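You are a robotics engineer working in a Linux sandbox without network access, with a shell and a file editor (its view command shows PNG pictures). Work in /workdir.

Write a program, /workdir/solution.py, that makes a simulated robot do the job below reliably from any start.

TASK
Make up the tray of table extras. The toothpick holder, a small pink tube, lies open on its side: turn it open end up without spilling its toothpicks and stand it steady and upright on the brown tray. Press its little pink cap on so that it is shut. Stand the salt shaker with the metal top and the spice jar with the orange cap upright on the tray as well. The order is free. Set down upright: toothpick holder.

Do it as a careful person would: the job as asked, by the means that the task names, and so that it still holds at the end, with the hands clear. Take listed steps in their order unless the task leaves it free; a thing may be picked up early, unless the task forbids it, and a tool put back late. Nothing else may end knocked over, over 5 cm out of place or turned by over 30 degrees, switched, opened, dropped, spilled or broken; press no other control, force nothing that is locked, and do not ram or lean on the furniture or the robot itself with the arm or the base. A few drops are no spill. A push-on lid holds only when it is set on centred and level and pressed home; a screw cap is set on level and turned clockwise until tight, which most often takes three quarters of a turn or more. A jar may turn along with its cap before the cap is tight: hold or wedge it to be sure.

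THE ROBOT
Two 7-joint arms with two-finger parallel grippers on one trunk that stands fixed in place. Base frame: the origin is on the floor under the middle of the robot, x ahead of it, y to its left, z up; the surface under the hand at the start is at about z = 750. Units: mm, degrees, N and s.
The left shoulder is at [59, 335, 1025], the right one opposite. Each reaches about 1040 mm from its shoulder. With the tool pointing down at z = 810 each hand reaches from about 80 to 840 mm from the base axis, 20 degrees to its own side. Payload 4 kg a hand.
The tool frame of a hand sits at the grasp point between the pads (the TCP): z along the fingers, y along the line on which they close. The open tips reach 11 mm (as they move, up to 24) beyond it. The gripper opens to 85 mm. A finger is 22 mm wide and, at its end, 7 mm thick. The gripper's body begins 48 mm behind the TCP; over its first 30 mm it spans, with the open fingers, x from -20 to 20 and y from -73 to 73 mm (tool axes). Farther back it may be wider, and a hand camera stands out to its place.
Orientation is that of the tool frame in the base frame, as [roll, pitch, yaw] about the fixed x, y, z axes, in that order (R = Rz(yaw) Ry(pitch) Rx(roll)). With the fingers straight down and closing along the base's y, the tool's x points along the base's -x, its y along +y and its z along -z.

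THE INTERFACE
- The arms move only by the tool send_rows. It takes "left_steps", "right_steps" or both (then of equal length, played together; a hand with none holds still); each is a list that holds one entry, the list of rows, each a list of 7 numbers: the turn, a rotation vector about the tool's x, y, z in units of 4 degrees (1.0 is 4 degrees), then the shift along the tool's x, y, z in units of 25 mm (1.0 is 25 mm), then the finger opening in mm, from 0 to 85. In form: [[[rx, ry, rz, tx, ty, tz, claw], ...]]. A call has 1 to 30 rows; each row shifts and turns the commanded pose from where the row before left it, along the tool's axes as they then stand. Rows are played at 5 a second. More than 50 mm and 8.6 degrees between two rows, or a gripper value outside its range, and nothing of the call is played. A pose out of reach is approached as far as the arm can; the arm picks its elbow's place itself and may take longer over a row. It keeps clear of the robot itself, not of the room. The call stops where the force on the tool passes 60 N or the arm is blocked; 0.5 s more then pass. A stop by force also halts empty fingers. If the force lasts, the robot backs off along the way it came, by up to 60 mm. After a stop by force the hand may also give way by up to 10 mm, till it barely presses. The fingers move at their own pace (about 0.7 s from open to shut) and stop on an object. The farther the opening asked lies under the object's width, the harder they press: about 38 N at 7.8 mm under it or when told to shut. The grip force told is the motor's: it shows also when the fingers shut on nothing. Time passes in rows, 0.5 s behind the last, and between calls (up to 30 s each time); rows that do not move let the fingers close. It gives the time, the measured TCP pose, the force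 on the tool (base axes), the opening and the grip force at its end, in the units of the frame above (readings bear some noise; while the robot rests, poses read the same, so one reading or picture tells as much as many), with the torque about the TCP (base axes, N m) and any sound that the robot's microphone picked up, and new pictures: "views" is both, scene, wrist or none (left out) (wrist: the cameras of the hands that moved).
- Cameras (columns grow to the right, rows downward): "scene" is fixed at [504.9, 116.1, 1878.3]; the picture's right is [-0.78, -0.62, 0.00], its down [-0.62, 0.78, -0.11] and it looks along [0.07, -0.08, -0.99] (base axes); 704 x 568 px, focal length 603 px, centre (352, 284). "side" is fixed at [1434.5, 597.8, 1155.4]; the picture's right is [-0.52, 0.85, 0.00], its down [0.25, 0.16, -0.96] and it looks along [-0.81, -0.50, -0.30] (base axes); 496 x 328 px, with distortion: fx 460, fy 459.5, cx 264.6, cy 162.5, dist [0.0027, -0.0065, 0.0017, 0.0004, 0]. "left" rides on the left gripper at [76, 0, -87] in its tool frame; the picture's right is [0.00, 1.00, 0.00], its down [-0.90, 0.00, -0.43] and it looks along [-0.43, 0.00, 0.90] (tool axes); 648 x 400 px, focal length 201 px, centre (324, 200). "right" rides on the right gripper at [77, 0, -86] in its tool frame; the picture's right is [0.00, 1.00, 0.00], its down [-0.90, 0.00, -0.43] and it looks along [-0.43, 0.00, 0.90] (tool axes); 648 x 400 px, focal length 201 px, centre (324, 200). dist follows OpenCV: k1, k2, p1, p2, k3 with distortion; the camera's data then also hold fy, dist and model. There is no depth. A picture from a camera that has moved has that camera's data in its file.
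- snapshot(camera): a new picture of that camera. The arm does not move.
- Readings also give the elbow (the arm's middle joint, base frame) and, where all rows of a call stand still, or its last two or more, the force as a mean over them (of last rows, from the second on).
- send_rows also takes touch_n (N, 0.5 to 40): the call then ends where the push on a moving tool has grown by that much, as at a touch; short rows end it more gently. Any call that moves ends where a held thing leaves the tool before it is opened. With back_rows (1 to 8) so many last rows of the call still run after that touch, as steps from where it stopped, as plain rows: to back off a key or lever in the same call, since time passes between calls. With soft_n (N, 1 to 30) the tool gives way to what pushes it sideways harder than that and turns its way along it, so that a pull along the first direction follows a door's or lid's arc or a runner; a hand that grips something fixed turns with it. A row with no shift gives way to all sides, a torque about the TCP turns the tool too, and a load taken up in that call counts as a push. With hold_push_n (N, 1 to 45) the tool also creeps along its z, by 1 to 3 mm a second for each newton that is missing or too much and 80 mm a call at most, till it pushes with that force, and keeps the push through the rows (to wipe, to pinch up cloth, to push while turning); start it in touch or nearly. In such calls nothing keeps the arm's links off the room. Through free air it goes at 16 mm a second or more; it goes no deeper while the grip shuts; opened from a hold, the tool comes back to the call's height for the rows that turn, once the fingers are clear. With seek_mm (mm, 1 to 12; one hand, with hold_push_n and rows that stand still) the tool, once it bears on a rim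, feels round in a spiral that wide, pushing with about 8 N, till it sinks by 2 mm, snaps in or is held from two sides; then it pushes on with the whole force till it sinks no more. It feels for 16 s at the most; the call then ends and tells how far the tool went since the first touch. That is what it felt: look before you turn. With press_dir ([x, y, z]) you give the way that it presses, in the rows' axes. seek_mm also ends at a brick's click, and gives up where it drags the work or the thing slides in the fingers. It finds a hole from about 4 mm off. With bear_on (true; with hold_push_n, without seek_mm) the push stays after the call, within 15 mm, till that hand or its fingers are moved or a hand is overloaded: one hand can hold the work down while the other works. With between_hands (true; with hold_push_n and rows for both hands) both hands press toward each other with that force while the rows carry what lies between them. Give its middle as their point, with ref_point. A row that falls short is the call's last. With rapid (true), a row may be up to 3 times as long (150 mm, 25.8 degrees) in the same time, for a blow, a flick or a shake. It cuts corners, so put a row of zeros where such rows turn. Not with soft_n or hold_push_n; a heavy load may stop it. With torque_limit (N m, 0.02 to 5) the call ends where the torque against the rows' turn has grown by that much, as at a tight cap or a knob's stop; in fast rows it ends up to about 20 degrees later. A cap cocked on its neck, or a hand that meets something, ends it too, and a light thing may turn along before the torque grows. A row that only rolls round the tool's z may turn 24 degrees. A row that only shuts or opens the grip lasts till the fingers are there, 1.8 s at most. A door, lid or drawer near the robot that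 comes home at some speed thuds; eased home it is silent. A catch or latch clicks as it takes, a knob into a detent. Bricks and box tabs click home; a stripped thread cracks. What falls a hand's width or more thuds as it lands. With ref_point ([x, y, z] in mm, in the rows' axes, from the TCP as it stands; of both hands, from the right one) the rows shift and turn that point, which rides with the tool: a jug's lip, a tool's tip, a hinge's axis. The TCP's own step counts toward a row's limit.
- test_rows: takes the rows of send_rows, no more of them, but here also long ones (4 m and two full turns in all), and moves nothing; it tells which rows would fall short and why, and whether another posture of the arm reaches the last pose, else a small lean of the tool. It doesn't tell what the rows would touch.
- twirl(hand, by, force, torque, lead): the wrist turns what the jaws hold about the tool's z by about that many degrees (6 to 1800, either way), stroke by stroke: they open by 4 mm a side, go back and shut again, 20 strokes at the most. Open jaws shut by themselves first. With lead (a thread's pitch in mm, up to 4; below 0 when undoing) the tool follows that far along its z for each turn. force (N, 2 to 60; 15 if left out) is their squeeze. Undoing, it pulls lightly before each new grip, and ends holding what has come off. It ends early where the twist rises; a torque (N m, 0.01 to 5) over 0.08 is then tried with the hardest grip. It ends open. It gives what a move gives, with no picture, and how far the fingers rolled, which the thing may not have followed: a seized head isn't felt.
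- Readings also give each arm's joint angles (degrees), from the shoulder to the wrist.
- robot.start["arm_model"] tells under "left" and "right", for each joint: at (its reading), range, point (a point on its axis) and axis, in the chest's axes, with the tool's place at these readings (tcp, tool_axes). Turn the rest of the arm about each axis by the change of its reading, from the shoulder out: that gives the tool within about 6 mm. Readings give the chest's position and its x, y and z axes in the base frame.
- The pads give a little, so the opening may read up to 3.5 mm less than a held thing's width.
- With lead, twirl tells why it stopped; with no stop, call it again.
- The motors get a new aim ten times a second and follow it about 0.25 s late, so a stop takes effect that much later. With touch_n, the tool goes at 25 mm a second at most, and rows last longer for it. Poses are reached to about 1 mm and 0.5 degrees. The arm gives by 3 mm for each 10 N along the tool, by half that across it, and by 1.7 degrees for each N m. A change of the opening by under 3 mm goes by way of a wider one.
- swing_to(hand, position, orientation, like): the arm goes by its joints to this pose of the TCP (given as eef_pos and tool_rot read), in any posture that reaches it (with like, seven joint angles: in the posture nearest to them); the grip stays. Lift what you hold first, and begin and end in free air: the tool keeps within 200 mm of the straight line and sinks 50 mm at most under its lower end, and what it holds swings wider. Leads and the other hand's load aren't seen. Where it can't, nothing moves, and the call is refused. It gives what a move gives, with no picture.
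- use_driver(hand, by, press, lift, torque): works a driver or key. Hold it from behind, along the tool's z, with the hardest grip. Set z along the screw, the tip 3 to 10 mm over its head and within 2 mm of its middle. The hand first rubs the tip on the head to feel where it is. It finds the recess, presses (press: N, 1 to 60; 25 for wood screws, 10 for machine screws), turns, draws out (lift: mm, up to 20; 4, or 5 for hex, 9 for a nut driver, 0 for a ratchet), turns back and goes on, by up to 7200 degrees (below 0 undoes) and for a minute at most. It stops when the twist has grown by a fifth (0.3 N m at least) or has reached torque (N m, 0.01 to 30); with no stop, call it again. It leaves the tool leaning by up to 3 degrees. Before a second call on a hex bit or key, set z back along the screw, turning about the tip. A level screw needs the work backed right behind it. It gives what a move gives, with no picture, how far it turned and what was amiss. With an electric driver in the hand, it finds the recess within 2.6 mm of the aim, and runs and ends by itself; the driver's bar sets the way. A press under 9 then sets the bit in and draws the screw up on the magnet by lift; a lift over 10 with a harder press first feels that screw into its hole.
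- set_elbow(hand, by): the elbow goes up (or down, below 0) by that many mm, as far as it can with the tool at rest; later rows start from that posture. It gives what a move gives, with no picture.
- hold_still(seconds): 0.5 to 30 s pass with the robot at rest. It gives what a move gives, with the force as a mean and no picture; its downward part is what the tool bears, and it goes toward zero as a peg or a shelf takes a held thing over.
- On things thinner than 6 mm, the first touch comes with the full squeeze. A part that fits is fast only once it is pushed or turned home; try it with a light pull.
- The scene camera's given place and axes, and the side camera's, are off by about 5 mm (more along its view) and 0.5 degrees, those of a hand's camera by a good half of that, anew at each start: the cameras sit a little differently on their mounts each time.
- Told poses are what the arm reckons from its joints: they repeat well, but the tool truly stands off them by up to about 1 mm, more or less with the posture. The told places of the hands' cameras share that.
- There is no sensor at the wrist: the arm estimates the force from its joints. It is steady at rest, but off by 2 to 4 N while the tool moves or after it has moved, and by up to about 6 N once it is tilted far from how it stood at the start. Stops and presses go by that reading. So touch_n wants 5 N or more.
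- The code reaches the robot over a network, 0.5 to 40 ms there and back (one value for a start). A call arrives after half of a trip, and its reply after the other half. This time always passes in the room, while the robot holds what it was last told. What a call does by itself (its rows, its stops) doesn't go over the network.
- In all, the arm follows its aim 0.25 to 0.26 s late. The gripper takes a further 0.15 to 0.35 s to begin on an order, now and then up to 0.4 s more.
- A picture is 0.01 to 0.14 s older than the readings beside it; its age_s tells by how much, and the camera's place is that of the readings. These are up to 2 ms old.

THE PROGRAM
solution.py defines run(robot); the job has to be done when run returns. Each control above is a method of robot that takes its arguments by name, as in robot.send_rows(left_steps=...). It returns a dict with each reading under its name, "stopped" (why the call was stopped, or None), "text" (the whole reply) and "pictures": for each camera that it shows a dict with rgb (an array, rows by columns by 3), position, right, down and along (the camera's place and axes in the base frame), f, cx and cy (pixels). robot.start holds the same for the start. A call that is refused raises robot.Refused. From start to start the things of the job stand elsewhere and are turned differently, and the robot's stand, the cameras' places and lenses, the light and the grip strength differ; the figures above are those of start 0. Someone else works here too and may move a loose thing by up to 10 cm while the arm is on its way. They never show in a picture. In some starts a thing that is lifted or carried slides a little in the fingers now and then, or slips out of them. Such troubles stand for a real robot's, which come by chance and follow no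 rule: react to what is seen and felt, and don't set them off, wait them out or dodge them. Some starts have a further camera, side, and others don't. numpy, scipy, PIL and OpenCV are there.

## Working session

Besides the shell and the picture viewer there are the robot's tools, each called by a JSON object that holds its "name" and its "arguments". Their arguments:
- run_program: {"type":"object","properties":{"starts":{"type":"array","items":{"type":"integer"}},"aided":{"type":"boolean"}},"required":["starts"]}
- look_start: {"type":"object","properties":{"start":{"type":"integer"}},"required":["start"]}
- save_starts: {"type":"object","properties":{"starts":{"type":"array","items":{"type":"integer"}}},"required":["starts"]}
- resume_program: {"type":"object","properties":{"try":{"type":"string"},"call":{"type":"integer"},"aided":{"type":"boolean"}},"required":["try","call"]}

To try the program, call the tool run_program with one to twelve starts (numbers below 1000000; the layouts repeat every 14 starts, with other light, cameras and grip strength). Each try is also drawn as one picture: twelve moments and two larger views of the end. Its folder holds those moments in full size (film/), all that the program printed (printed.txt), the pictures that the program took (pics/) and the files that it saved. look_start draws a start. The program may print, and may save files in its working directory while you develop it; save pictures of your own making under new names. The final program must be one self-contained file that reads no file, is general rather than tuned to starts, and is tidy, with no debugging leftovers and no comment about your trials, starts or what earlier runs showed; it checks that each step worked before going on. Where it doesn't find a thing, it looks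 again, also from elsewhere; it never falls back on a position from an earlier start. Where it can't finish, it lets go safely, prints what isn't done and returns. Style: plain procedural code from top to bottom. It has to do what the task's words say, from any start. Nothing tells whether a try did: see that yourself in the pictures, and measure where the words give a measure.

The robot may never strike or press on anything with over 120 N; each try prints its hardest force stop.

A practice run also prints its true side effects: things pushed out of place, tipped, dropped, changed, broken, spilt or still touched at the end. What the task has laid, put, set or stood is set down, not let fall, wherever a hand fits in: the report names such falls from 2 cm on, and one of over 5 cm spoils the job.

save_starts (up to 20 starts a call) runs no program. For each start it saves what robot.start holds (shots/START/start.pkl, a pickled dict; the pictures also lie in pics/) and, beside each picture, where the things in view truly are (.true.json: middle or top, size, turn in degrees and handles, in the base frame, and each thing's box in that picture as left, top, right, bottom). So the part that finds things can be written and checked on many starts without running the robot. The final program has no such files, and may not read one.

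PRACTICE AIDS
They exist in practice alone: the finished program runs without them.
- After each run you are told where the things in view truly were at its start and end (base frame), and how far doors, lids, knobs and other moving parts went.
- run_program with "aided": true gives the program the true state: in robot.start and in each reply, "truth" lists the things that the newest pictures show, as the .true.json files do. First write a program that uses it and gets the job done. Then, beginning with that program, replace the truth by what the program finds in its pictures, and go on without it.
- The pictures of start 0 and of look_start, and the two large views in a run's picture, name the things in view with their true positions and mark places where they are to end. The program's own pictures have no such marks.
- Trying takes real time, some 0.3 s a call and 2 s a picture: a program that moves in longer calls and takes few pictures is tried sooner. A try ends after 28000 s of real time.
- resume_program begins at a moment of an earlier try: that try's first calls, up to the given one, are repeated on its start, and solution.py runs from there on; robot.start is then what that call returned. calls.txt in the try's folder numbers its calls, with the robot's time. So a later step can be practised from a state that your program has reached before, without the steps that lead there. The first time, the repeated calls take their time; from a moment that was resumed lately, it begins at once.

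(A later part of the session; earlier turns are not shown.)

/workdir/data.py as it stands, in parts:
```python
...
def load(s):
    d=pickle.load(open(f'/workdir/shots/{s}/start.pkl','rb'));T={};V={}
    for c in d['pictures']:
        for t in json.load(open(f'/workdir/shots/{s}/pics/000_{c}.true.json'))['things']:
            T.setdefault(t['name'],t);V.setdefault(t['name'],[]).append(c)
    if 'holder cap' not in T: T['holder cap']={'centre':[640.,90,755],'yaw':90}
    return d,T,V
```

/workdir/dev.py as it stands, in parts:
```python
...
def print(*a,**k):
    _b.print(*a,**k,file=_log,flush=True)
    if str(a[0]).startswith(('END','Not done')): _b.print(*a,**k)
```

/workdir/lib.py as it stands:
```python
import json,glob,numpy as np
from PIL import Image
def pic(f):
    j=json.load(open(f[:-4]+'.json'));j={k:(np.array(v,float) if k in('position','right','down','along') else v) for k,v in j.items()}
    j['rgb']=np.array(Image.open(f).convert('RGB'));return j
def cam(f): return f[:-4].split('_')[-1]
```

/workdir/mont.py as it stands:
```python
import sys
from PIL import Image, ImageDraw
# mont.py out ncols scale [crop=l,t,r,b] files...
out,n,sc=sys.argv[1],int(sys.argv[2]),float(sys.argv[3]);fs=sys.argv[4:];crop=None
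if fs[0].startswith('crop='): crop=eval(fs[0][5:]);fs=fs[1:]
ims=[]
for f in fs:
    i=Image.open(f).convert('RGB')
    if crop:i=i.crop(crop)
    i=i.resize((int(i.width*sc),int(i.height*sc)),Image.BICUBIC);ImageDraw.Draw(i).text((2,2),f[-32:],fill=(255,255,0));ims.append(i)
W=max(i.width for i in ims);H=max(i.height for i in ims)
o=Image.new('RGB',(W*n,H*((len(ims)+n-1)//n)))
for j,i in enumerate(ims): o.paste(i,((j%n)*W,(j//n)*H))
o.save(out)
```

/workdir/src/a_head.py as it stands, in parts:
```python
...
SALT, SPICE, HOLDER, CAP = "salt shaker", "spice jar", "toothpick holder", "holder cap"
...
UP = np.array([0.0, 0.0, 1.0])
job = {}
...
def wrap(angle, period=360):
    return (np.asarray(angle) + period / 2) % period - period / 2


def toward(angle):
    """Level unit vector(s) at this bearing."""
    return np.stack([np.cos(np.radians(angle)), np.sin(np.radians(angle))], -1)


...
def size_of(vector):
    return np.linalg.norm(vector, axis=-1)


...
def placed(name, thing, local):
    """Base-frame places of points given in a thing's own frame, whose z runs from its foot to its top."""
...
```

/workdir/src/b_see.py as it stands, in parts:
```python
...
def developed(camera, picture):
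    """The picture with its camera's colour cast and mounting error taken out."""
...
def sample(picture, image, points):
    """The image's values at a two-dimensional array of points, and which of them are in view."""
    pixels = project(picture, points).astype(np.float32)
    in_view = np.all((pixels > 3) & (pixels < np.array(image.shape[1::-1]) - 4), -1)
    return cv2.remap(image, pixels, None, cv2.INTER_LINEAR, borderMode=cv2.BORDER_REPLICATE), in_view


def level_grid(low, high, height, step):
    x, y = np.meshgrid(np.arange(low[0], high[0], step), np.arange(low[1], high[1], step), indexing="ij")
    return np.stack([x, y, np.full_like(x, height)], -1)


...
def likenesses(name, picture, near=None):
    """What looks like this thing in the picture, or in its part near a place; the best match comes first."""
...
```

```bash
cd /workdir; for s in 4 5; do echo "=== $s"; cut -c1-170 runs/014_start$s/log.txt | awk '/ADVANCE cap/{f=1} f' | grep -v "TRUE\|rated\|sight" | head -34; done; grep -n -A12 "ADVANCE spice" runs/014_start7/log.txt | cut -c1-200 | head -30
```

```text
=== 4
#99 t246 ADVANCE cap [606.9 -89.4] h0 m0.26 r-0.0
  #107 t265 pick_up True [608.2 -88.8 777.5  90.   -0.2] w 29.3
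  cap in hand [-1.4  1.   1.1]
  cap in hand [1.3 0.5 0.2]
  #113 t271 aim None holder [504.9 110. ] h141 m0.67 r-0.0
   #115 t277 send_rows r [550.4  73.7 783.7] F [-3.1, -0.4, 1.6] w 28.9 stopped in row 22 (right hand): touch 
#121 t289 ADVANCE cap [547.2  72.1] h53 m0.30 r0.0
  #129 t309 pick_up True [551.   71.8 781.6 -40.    0. ] w 28.9
  cap in hand [-5.8 -3.2 -2.7]
  cap in hand [-4.6 -0.5 -3.1]
  #135 t316 aim None holder [504.9 110. ] h141 m0.67 r-0.0
   #137 t322 send_rows l [542.4 154.7 783.3] F [3.0, -0.8, 1.7] w 28.9 stopped in row 22 (left hand): touch 
#143 t334 ADVANCE cap [539.3 153.9] h53 m0.26 r0.0
  #151 t354 pick_up True [ 542.5  155.1  781.4 -127.7    0. ] w 28.9
  cap in hand [34.1 -5.7 -6.8]
  cap in hand [-3.6  0.7  3.4]
  #157 t358 aim None holder [504.9 110. ] h141 m0.67 r-0.0
   #159 t365 send_rows l [541.6 154.  781.5] F [3.0, -0.5, 1.0] w 28.9 stopped in row 23 (left hand): touch 
#165 t377 ADVANCE cap [538.1 153. ] h52 m0.27 r0.0
  #173 t397 pick_up True [ 541.2  154.6  780.7 -131.     0.4] w 28.9
  cap in hand [35.4  0.8 11.2]
  cap in hand [-5.4 -0.1  0.7]
  #179 t402 aim None holder [504.9 110. ] h141 m0.67 r-0.0
   #181 t408 send_rows l [542.5 155.1 780.5] F [3.2, 0.0, 1.5] w 28.9 stopped in row 23 (left hand): touch 
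#187 t420 ADVANCE cap [539.1 154. ] h53 m0.26 r0.0
  #195 t441 pick_up True [ 542.6  155.1  782.  -129.7   -0.3] w 28.9
  cap in hand [36.3 -2.9  7.2]
  cap in hand [-5.6 -1.4 -6.3]
  #201 t445 aim None holder [504.9 110. ] h141 m0.67 r-0.0
   #203 t451 send_rows l [541.8 154.5 781.9] F [3.8, -0.9, 0.3] w 28.9 stopped in row 23 (left hand): touch 
#209 t464 ADVANCE cap [538.4 153.3] h54 m0.26 r0.0
  #217 t484 pick_up True [ 542.3  152.8  781.4 -128.6   -0.1] w 28.9
  cap in hand [32.1 -8.   4.9]
  cap in hand [-7.1 -1.9 -5.7]
=== 5
#93 t223 ADVANCE cap [ 608.1 -190.7] h1 m0.21 r-0.0
  #101 t241 pick_up True [ 609.4 -189.5  777.2   89.3    0. ] w 28.8
  cap in hand [-2.3 -0.2  0.9]
  cap in hand [-2.6  0.5 -1.5]
  #107 t247 aim [578.1  10.8 811.  128.3   0. ] holder [579.4   8.4] h37 m0.24 r0.0
   #110 t256 send_rows r [580.2  12.9 842.7] F [0.8, -1.0, 2.9] w 28.8 stopped in row 23 (right hand): touch 
  cap in hand [-3.4 -0.7  1.6]
  #115 t262 aim [577.7  10.8 811.  124.8   0. ] holder [580.2   8.4] h36 m0.24 r0.0
   #118 t270 send_rows r [578.3  12.7 842.7] F [0.4, -0.5, 2.3] w 28.8 stopped in row 21 (right hand): touch 
  cap in hand [-3.4 -0.4 -0.6]
  #123 t276 aim [576.7  10.8 811.  126.5   0. ] holder [579.1   8.3] h36 m0.24 r0.0
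   #126 t284 send_rows r [578.2  11.9 842.2] F [0.5, -0.1, 3.1] w 28.8 stopped in row 22 (right hand): touch 
   #129 t293 send_rows r [613.8 -37.8 781.3] F [0.1, -1.1, 3.2] w 28.8 stopped in row 24 (right hand): touch 
#135 t305 ADVANCE cap [613.  -37.7] h35 m0.31 r0.0
  #143 t326 pick_up True [614.3 -38.1 780.3 126.8   0.3] w 28.8
  cap in hand [34.5  0.5  2.5]
  cap in hand [-2.2 -0.6  3.4]
  #149 t331 aim None holder [579.1   8.3] h36 m0.24 r0.0
   #151 t337 send_rows r [613.7 -38.4 780.3] F [1.1, -0.8, 3.1] w 28.8 stopped in row 23 (right hand): touch 
#157 t348 ADVANCE cap [612.5 -38. ] h35 m0.38 r0.0
  #165 t369 pick_up True [614.1 -38.4 781.  125.5  -0.1] w 28.8
  cap in hand [35.   2.4  2.2]
  cap in hand [-2.5 -0.4  1. ]
  #171 t373 aim None holder [579.1   8.3] h36 m0.24 r0.0
   #173 t379 send_rows r [613.5 -37.8 780.9] F [0.1, -0.9, 3.0] w 28.8 stopped in row 23 (right hand): touch 
#179 t391 ADVANCE cap [612.  -37.5] h35 m0.30 r0.0
  #187 t412 pick_up True [614.1 -37.7 781.  128.4   0.1] w 28.8
  cap in hand [33.2 -2.7 -5. ]
  cap in hand [-1.6  0.3 -3.3]
  #193 t416 aim None holder [579.1   8.3] h36 m0.24 r0.0
   #195 t422 send_rows r [613.1 -38.3 780.8] F [-0.1, -0.6, 3.0] w 28.8 stopped in row 24 (right hand): touch 
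#201 t434 ADVANCE cap [611.1 -37.7] h35 m0.25 r0.0
  #209 t454 pick_up True [613.  -37.6 780.8 125.4  -0.1] w 28.8
  cap in hand [31.8  1.9  4. ]
18:#26 t66 ADVANCE spice [325.5 -37.8] h2 m0.61 r-0.0
19-  rated 366 ok 4.0s cost 13.3 l q[20, 11, -15, 95, -32, 68, 84] pick [325, -38, 814, -108, 34] put [776, -149, 818, -47, 34] lift 34
20-  #30 t80 sight spice [327.8 -36.5] h45 m0.73 r-0.0
21-  #32 t82 sight spice [328.  -35.9] h46 m0.83 r-0.0
22-  #34 t87 pick_up True [ 328.3  -35.4  813.8 -107.3   33.8] w 42.4
23-      TRUE #35 t93 tray 773 -335 761 0 y 9.0 tcp-dz 88.4
24-      TRUE #35 t93 salt 909 -349 798 0 y 145.0 tcp-dz 51.4
25-      TRUE #35 t93 spice 776 -152 800 2 y 115.0 tcp-dz 49.4
26-   #36 t95 send_rows l [ 776.1 -151.8  849.6] F [1.3, -0.3, 0.7] w 38.8 stopped in row 7 (left hand): touch 
27-  #39 t98 sight spice [ 776.1 -150.2] h54 m0.70 r-0.0
28-  tray [ 770. -340.] h8 m0.88 r0.0
29:#43 t106 ADVANCE spice [ 776.1 -150.2] h54 m0.70 r-0.0
30-  rated 400 ok 3.2s cost 13.6 r q[22, 39, 6, 46, 9, 69, -28] pick [776, -150, 814, -9, 28] put [890, -378, 818, -25, 28] lift 34
31-  #46 t116 sight spice [ 775.7 -153.5] h54 m0.73 r-0.0
32-  #48 t119 sight spice [ 775.2 -153.3] h54 m0.89 r-0.0
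33-  #50 t123 pick_up True [ 775.1 -152.5  814.1   -8.6   27.9] w 42.8
34-      TRUE #51 t128 salt 935 -360 798 0 y 148.0 tcp-dz 51.3
35-      TRUE #51 t128 spice 890 -379 835 0 y 99.0 tcp-dz 14.3
36-   #52 t129 send_rows r [ 891.1 -378.5  849.1] F [1.1, -1.5, 2.3] w 42.8 stopped in row 5 (right hand): touch 
37-      TRUE #53 t130 spice 889 -370 804 0 y 92.0
38-  #55 t131 sight spice [ 889.5 -371. ] h2 m0.54 r-0.0
39-#58 t138 ADVANCE holder [821.6 110. ] LYING h45 m0.40 r-0.0
40-  rated 90 ok 0.3s cost 2.2 r q[24, 38, -1, 46, -6, 77, 18] pick [664, -24, 890, 41, 20] put [664, -24, 890, 41, 20] lift 0
41-  #61 t145 sight holder [806.2  96.5] h41 m1.56 r-0.0
```

```bash
cd /workdir; grep -h face_shade runs/014_start*/log.txt | tr '\n' ';'; echo; for s in 0 1 3 4 5 7; do echo $s $(ls runs/014_start$s/pics | grep png | sed -n 12,26p | tr '\n' ' '); done; rm -f v/m.png; d=runs/014_start1/pics; python mont.py v/m.png 2 3 crop=200,100,448,300 $d/087_right.png $d/097_left.png
```

```text
  face_shade h45 0.72;  face_shade h225 0.87;  face_shade h47 1.01;  face_shade h44 0.75;  face_shade h225 0.83;  face_shade h38 0.23;  face_shade h44 0.82;  face_shade h225 0.85;  face_shade h200 0.24;  face_shade h199 0.25;  face_shade h45 0.63;  face_shade h225 0.79;  face_shade h59 0.15;  face_shade h44 0.67;  face_shade h225 0.86;  face_shade h34 0.15;  face_shade h35 0.17;  face_shade h45 0.82;  face_shade h344 0.21;
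0 055_left.png 061_scene.png 066_right.png 075_left.png 080_left.png 082_left.png 093_left.png 098_scene.png 102_left.png 104_left.png 112_left.png 116_scene.png 120_right.png 123_right.png 131_right.png
1 053_left.png 060_scene.png 064_right.png 066_right.png 076_right.png 081_scene.png 087_right.png 097_left.png 103_left.png 106_left.png 114_left.png 120_scene.png 124_right.png 127_right.png 135_right.png
3 056_left.png 061_scene.png 066_left.png 069_left.png 078_left.png 083_scene.png 089_right.png 099_left.png 106_left.png 108_left.png 117_left.png 123_scene.png 127_right.png 130_right.png 138_right.png
4 059_left.png 065_scene.png 071_right.png 082_left.png 088_left.png 090_left.png 099_left.png 105_scene.png 111_left.png 113_left.png 121_left.png 127_scene.png 131_right.png 134_right.png 137_right.png
5 055_left.png 060_scene.png 064_right.png 070_right.png 078_right.png 086_left.png 088_left.png 097_left.png 102_scene.png 107_right.png 109_right.png 117_right.png 122_scene.png 126_right.png 129_right.png
7 052_left.png 058_scene.png 062_right.png 064_right.png 073_right.png 077_scene.png 080_right.png 084_scene.png 089_right.png 094_right.png 096_right.png 105_right.png 110_scene.png 114_right.png 117_right.png
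```

View /workdir/v/m.png

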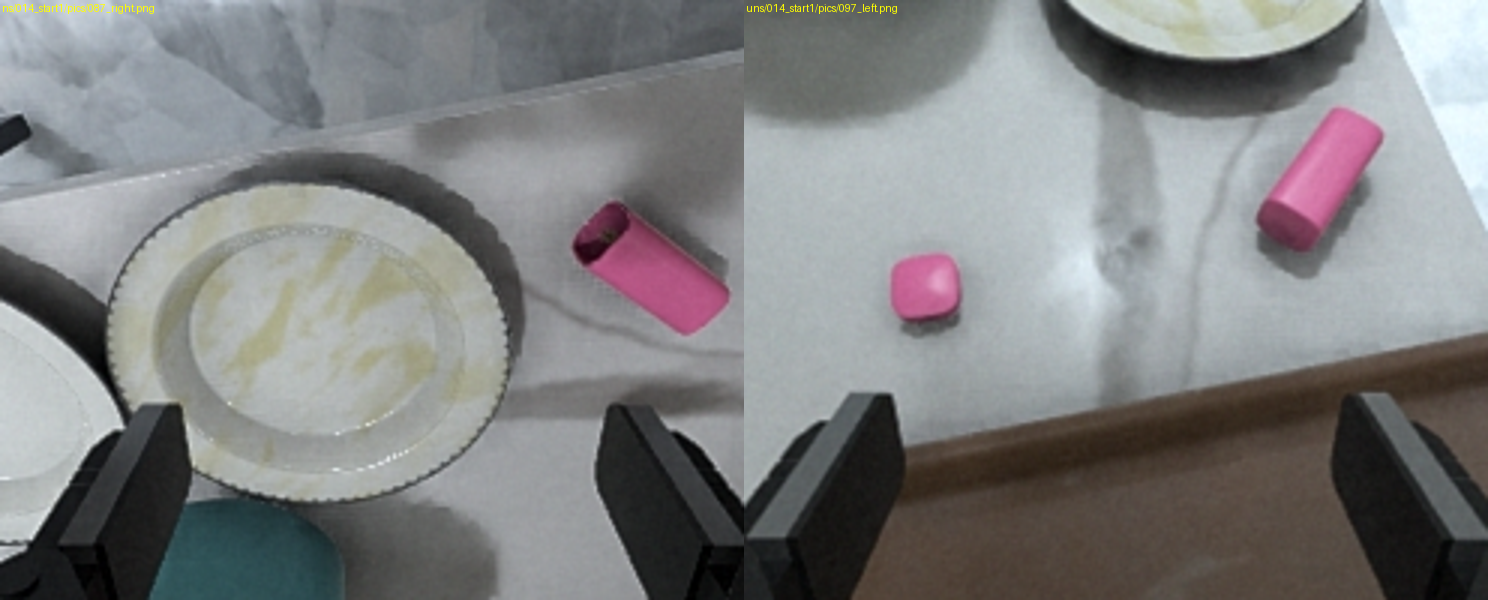

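```bash
cd /workdir; cat > t13.py <<'E'
import glob,pickle,re,sys
exec(open('src/a_head.py').read());exec(open('src/b_see.py').read())
from lib import *
rows=[];crops=[]
for d in sorted(glob.glob('runs/01[0-9]_start*')):
    job.clear();job.update({'white':{}, 'mount offset':{}, 'shut':False})
    fs=sorted(glob.glob(d+'/pics/*.png'))
    for f in fs:
        if cam(f) not in('left','right'):continue
        p=developed(cam(f),pic(f))
        try: L=likenesses(HOLDER,p)
        except Exception as e: continue
        if not L or not L[0]['lying']: continue
        h=L[0]
        if abs(wrap(h['heading']-45,180))>8: continue
        for hd in (h['heading'],h['heading']+180):
            t=dict(h,heading=hd);end=placed(HOLDER,t,UP*62);v=p['position']-end;dist=size_of(v)
            c=v[:2]@(-toward(hd))/dist
            if c>0.3 and dist<330:
                is_open=abs(wrap(hd-45))<20
                g=level_grid((-18,-18),(18.1,18.1),62,1.)
                view=sample(p,p['image'],placed(HOLDER,t,g))[0]
                rows.append((f,is_open,c,dist,view,sample(p,p['image'],placed(HOLDER,t,np.array([[[14.5,y,z] for y in(-4,0,4)] for z in range(20,56,5)],float)))[0]))
pickle.dump(rows,open('v/ends.pkl','wb'))
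print(len(rows))
E
time python t13.py
```

```text
14
real	1m4.026s
user	0m59.876s
sys	0m5.044s
```

```bash
cd /workdir; cat > t14.py <<'E'
import pickle,numpy as np,cv2
from PIL import Image,ImageDraw
rows=pickle.load(open('v/ends.pkl','rb'))
W=37*5;o=Image.new('RGB',(W*7,W*((len(rows)+6)//7)))
yy,xx=np.mgrid[-18:19,-18:19];r=np.hypot(xx,yy)
for i,(f,op,c,d,v,b) in enumerate(rows):
    im=Image.fromarray((np.clip(v[::-1],0,1)*255).astype('uint8')).resize((W,W),Image.BICUBIC);ImageDraw.Draw(im).text((2,2),f'{op} c{c:.2f} d{d:.0f}');o.paste(im,(i%7*W,i//7*W))
    a=v[...,0][r<9];body=np.median(b[...,0])
    print(f[5:],op,'c%.2f d%.0f'%(c,d),'p10/body %.2f med/body %.2f p10/p90 %.2f'%(np.percentile(a,10)/body,np.median(a)/body,np.percentile(a,10)/np.percentile(a,90)), 'GR %.2f'%(np.percentile((v[...,1]/v[...,0])[r<10],95)-np.percentile((v[...,1]/v[...,0])[r<10],5)))
o.save('v/m.png')
E
rm -f v/m.png; python t14.py
```

```text
010_start2/pics/078_left.png False c0.57 d289 p10/body 0.47 med/body 0.56 p10/p90 0.78 GR 0.04
014_start0/pics/066_right.png True c0.37 d244 p10/body 0.39 med/body 0.52 p10/p90 0.66 GR 0.20
014_start0/pics/075_left.png False c0.51 d276 p10/body 0.47 med/body 0.54 p10/p90 0.79 GR 0.05
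014_start1/pics/087_right.png True c0.52 d273 p10/body 0.25 med/body 0.45 p10/p90 0.43 GR 0.42
014_start1/pics/097_left.png False c0.55 d283 p10/body 0.44 med/body 0.51 p10/p90 0.78 GR 0.05
014_start3/pics/089_right.png True c0.39 d256 p10/body 0.43 med/body 0.55 p10/p90 0.68 GR 0.11
014_start3/pics/099_left.png False c0.58 d292 p10/body 0.45 med/body 0.53 p10/p90 0.78 GR 0.03
014_start4/pics/071_right.png True c0.50 d261 p10/body 0.25 med/body 0.41 p10/p90 0.44 GR 0.27
014_start4/pics/082_left.png False c0.55 d284 p10/body 0.43 med/body 0.49 p10/p90 0.78 GR 0.06
014_start5/pics/019_left.png False c0.54 d328 p10/body 0.36 med/body 0.44 p10/p90 0.73 GR 0.05
014_start5/pics/021_left.png False c0.61 d295 p10/body 0.41 med/body 0.48 p10/p90 0.75 GR 0.05
014_start5/pics/070_right.png True c0.52 d276 p10/body 0.25 med/body 0.39 p10/p90 0.45 GR 0.32
014_start5/pics/078_right.png False c0.49 d251 p10/body 0.49 med/body 0.55 p10/p90 0.81 GR 0.04
014_start7/pics/089_right.png True c0.54 d286 p10/body 0.44 med/body 0.50 p10/p90 0.79 GR 0.04
```

View /workdir/v/m.png

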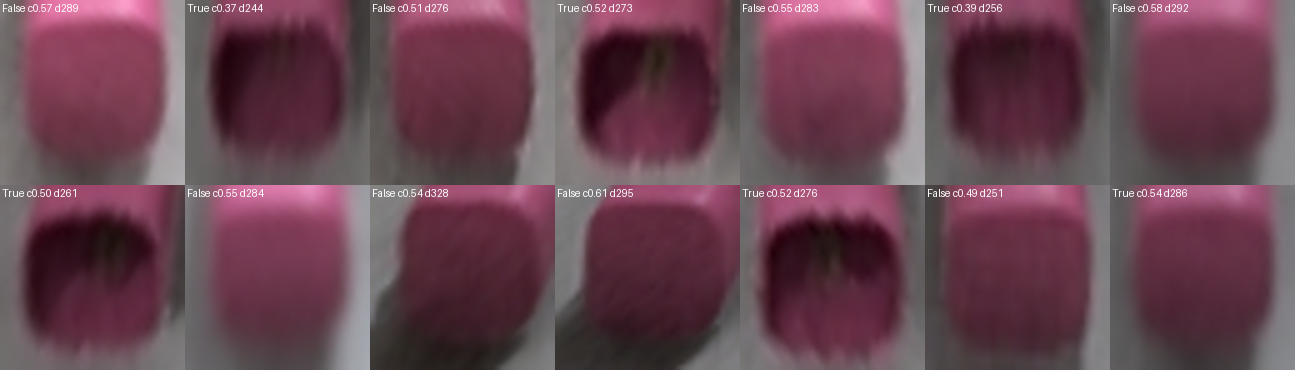

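```bash
cd /workdir; cat > t14.py <<'E'
import pickle,numpy as np,cv2
rows=pickle.load(open('v/ends.pkl','rb'))
for i,(f,op,c,d,v,b) in enumerate(rows):
    R=v[...,0]
    up=R[18+2:18+10,18-9:18+10];lo=R[18-9:18-2,18-7:18+8]
    print(f[5:],op,'c%.2f d%.0f'%(c,d),'p20up/medlo %.2f  med/med %.2f  up/body %.2f'%(np.percentile(up,20)/np.median(lo),np.median(up)/np.median(lo),np.percentile(up,20)/np.median(b[...,0])))
E
python t14.py
```

```text
010_start2/pics/078_left.png False c0.57 d289 p20up/medlo 1.22  med/med 1.25  up/body 0.59
014_start0/pics/066_right.png True c0.37 d244 p20up/medlo 0.60  med/med 0.79  up/body 0.34
014_start0/pics/075_left.png False c0.51 d276 p20up/medlo 1.20  med/med 1.24  up/body 0.57
014_start1/pics/087_right.png True c0.52 d273 p20up/medlo 0.42  med/med 0.53  up/body 0.24
014_start1/pics/097_left.png False c0.55 d283 p20up/medlo 1.23  med/med 1.27  up/body 0.55
014_start3/pics/089_right.png True c0.39 d256 p20up/medlo 0.65  med/med 0.75  up/body 0.40
014_start3/pics/099_left.png False c0.58 d292 p20up/medlo 1.24  med/med 1.27  up/body 0.56
014_start4/pics/071_right.png True c0.50 d261 p20up/medlo 0.44  med/med 0.50  up/body 0.25
014_start4/pics/082_left.png False c0.55 d284 p20up/medlo 1.23  med/med 1.27  up/body 0.52
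014_start5/pics/019_left.png False c0.54 d328 p20up/medlo 1.27  med/med 1.34  up/body 0.46
014_start5/pics/021_left.png False c0.61 d295 p20up/medlo 1.26  med/med 1.32  up/body 0.52
014_start5/pics/070_right.png True c0.52 d276 p20up/medlo 0.45  med/med 0.51  up/body 0.25
014_start5/pics/078_right.png False c0.49 d251 p20up/medlo 1.18  med/med 1.21  up/body 0.57
014_start7/pics/089_right.png True c0.54 d286 p20up/medlo 1.21  med/med 1.26  up/body 0.53
```

```bash
cd /workdir; rm -f v/m.png; d=runs/014_start7/pics; python mont.py v/m.png 2 1.2 $d/080_right.png $d/089_right.png; sed -n 39,75p runs/014_start7/log.txt | cut -c1-190; cat dev.py | head -5; cat x2.py; cat pr.sh; cat summ.py
```

```text
#58 t138 ADVANCE holder [821.6 110. ] LYING h45 m0.40 r-0.0
  rated 90 ok 0.3s cost 2.2 r q[24, 38, -1, 46, -6, 77, 18] pick [664, -24, 890, 41, 20] put [664, -24, 890, 41, 20] lift 0
  #61 t145 sight holder [806.2  96.5] h41 m1.56 r-0.0
  advance FAILED
#64 t150 ADVANCE holder [821.6 110. ] LYING h45 m0.37 r-0.0
  rated 132 ok 0.4s cost 2.5 r q[-1, 43, -25, 56, -30, 62, 72] pick [691, -3, 889, 77, 49] put [691, -3, 889, 77, 49] lift 0
  #68 t160 sight holder [822.8 111.7] LYING h225 m0.36 r-0.0
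  face_shade h45 0.82
  rated 0 ok 0.0s 
  rated 177 ok 0.7s cost 6.1 r q[-24, 46, -9, 47, -41, 104, 106] pick [623, -306, 780, 94, 50] put [621, -284, 796, 94, -40] lift 16
  rated 249 ok 2.2s cost 22.6 r q[30, 43, 12, 47, -28, 53, 30] pick [815, 104, 776, 405, 42] put [644, -322, 780, 437, 42] lift 34
  #72 t170 sight holder [821.8 110.8] LYING h224 m0.46 r-0.0
  #74 t174 sight holder [822.  110.7] LYING h225 m0.39 r-0.0
  #76 t178 pick_up True [814.  103.  776.4  45.2  41.9] w 28.8
      TRUE #77 t184 holder 645 -311 798 90 y -13.0 tcp-dz 12.3
   #78 t189 send_rows r [ 644.7 -321.9  781.1] F [-1.2, -1.8, 2.9] w 28.4 stopped in row 22 (right hand): touch 
      TRUE #78 t189 holder 647 -312 769 90 y -13.0 tcp-dz 12.1
      TRUE #79 t190 holder 650 -313 768 90 y 168.0
  #81 t192 sight holder [ 650.3 -310.8] LYING h257 m0.33 r-0.0
#85 t200 ADVANCE holder [ 650.3 -310.8] LYING h257 m0.33 r-0.0
  rated 1 ok 0.0s cost 7.4 r q[41, 54, 60, 48, 5, 105, -94] pick [653, -300, 780, 257, 50] put [648, -322, 796, 257, -40] lift 16
  #89 t210 sight holder [ 648.9 -312.9] LYING h257 m0.40 r0.0
  #91 t213 sight holder [ 648.9 -313. ] LYING h257 m0.34 r0.0
  #93 t218 pick_up True [ 651.2 -302.1  779.8 -102.5   50.1] w 28.8
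      TRUE #94 t222 holder 651 -310 800 0 y 77.0 tcp-dz 10.5
   #95 t225 send_rows r [ 647.9 -321.7  795.1] F [-2.2, -1.4, 1.3] w 28.8 stopped in row 14 (right hand): touch 
      TRUE #95 t225 holder 651 -311 785 0 y 76.0 tcp-dz 10.1
  #98 t228 sight holder [ 650.1 -310.2] h347 m0.29 r0.0
#102 t236 ADVANCE cap [638.8  88.9] h1 m0.22 r-0.0
  rated 0 ok 0.0s 
  rated 0 ok 0.1s 
  advance FAILED
#103 t236 ADVANCE cap [638.8  88.9] h1 m0.22 r-0.0
  rated 0 ok 0.0s 
  rated 0 ok 0.1s 
  advance FAILED
#104 t236 ADVANCE cap [638.8  88.9] h1 m0.22 r-0.0


# ======== dev logging (not part of the final program)
import time as _time
np.set_printoptions(precision=1, suppress=True, linewidth=200)


def T(n=CAP):
    r=job['robot'].snapshot(camera='scene');t=[t for t in r['truth'] if t['name']==n][0];print('   T',n,t['centre'],t.get('tilt'),t.get('yaw'));return t
def views():
    c=job['things'][CAP]['at']
    for d,dist in((UP,170),(np.array([-.65,0,.76]),190),(np.array([0,-.65,.76]),190)):
        p=look_from(np.array([*c,760]),d,dist)
        if p: sight(CAP,p)
def run(robot):
    get_ready(_Robot(robot));survey()
    job['things'][HOLDER]['at']
    spots, headings = tray_spots(3000, 85), random.uniform(-180, 180, 3000)
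    ratings = rated(turning_paths(CAP, spots, headings), np.zeros(3000), CAP)
    draws = random.integers(len(ratings), size=10000)
    costs, chosen = (np.array([rating[part] for rating in ratings])[draws] for part in (0, 1))
    print(carry(CAP, spots[chosen], wrap(headings[chosen] - job["things"][CAP]["heading"],90), costs))
    for k in range(2):
        print(turn_up(CAP));T()
        print(turn_up(CAP));T()
        views()
#!/bin/bash
# compact print of the newest (or given) run
R=${1:-$(ls -d runs/* | tail -1)}
sed -E "s/'size': \[[^]]*\], //; s/ q \[[^]]*\]//; s/'//g; s/ +/ /g; s/toothpick //; s/foot_top_z/z/; s/the force on the tool change/F/" $R/printed.txt | cut -c1-${2:-200}
import pickle,json,glob,sys
for s in range(20):
    d=pickle.load(open(f'shots/{s}/start.pkl','rb'))
    T={}
    for f in glob.glob(f'shots/{s}/pics/*.true.json'):
        for t in json.load(open(f))['things']:
            T.setdefault((t['name'],tuple(t.get('centre',[]))),[t,[]])[1].append(f.split('_')[-1].split('.')[0])
    print('==',s,d['left_eef_pos'],d['right_eef_pos'],d['chest position'],list(d['pictures']),d['pictures']['scene']['position'],d['pictures']['scene']['along'],d['pictures']['scene']['rgb'].shape,d['pictures']['left']['rgb'].shape,d['pictures']['left']['f'])
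    for (n,c),(t,cams) in sorted(T.items()):
        if n in('toothpick holder','holder cap','salt shaker','spice jar','canteen tray'):
            print('   ',n,c,t['size'],t['yaw'],t['tilt'],t['foot_top_z'],cams)
    print('      others:',[(n,c[:2]) for (n,c) in T if n not in('toothpick holder','holder cap','salt shaker','spice jar','canteen tray') and 'chicken' not in n])
```

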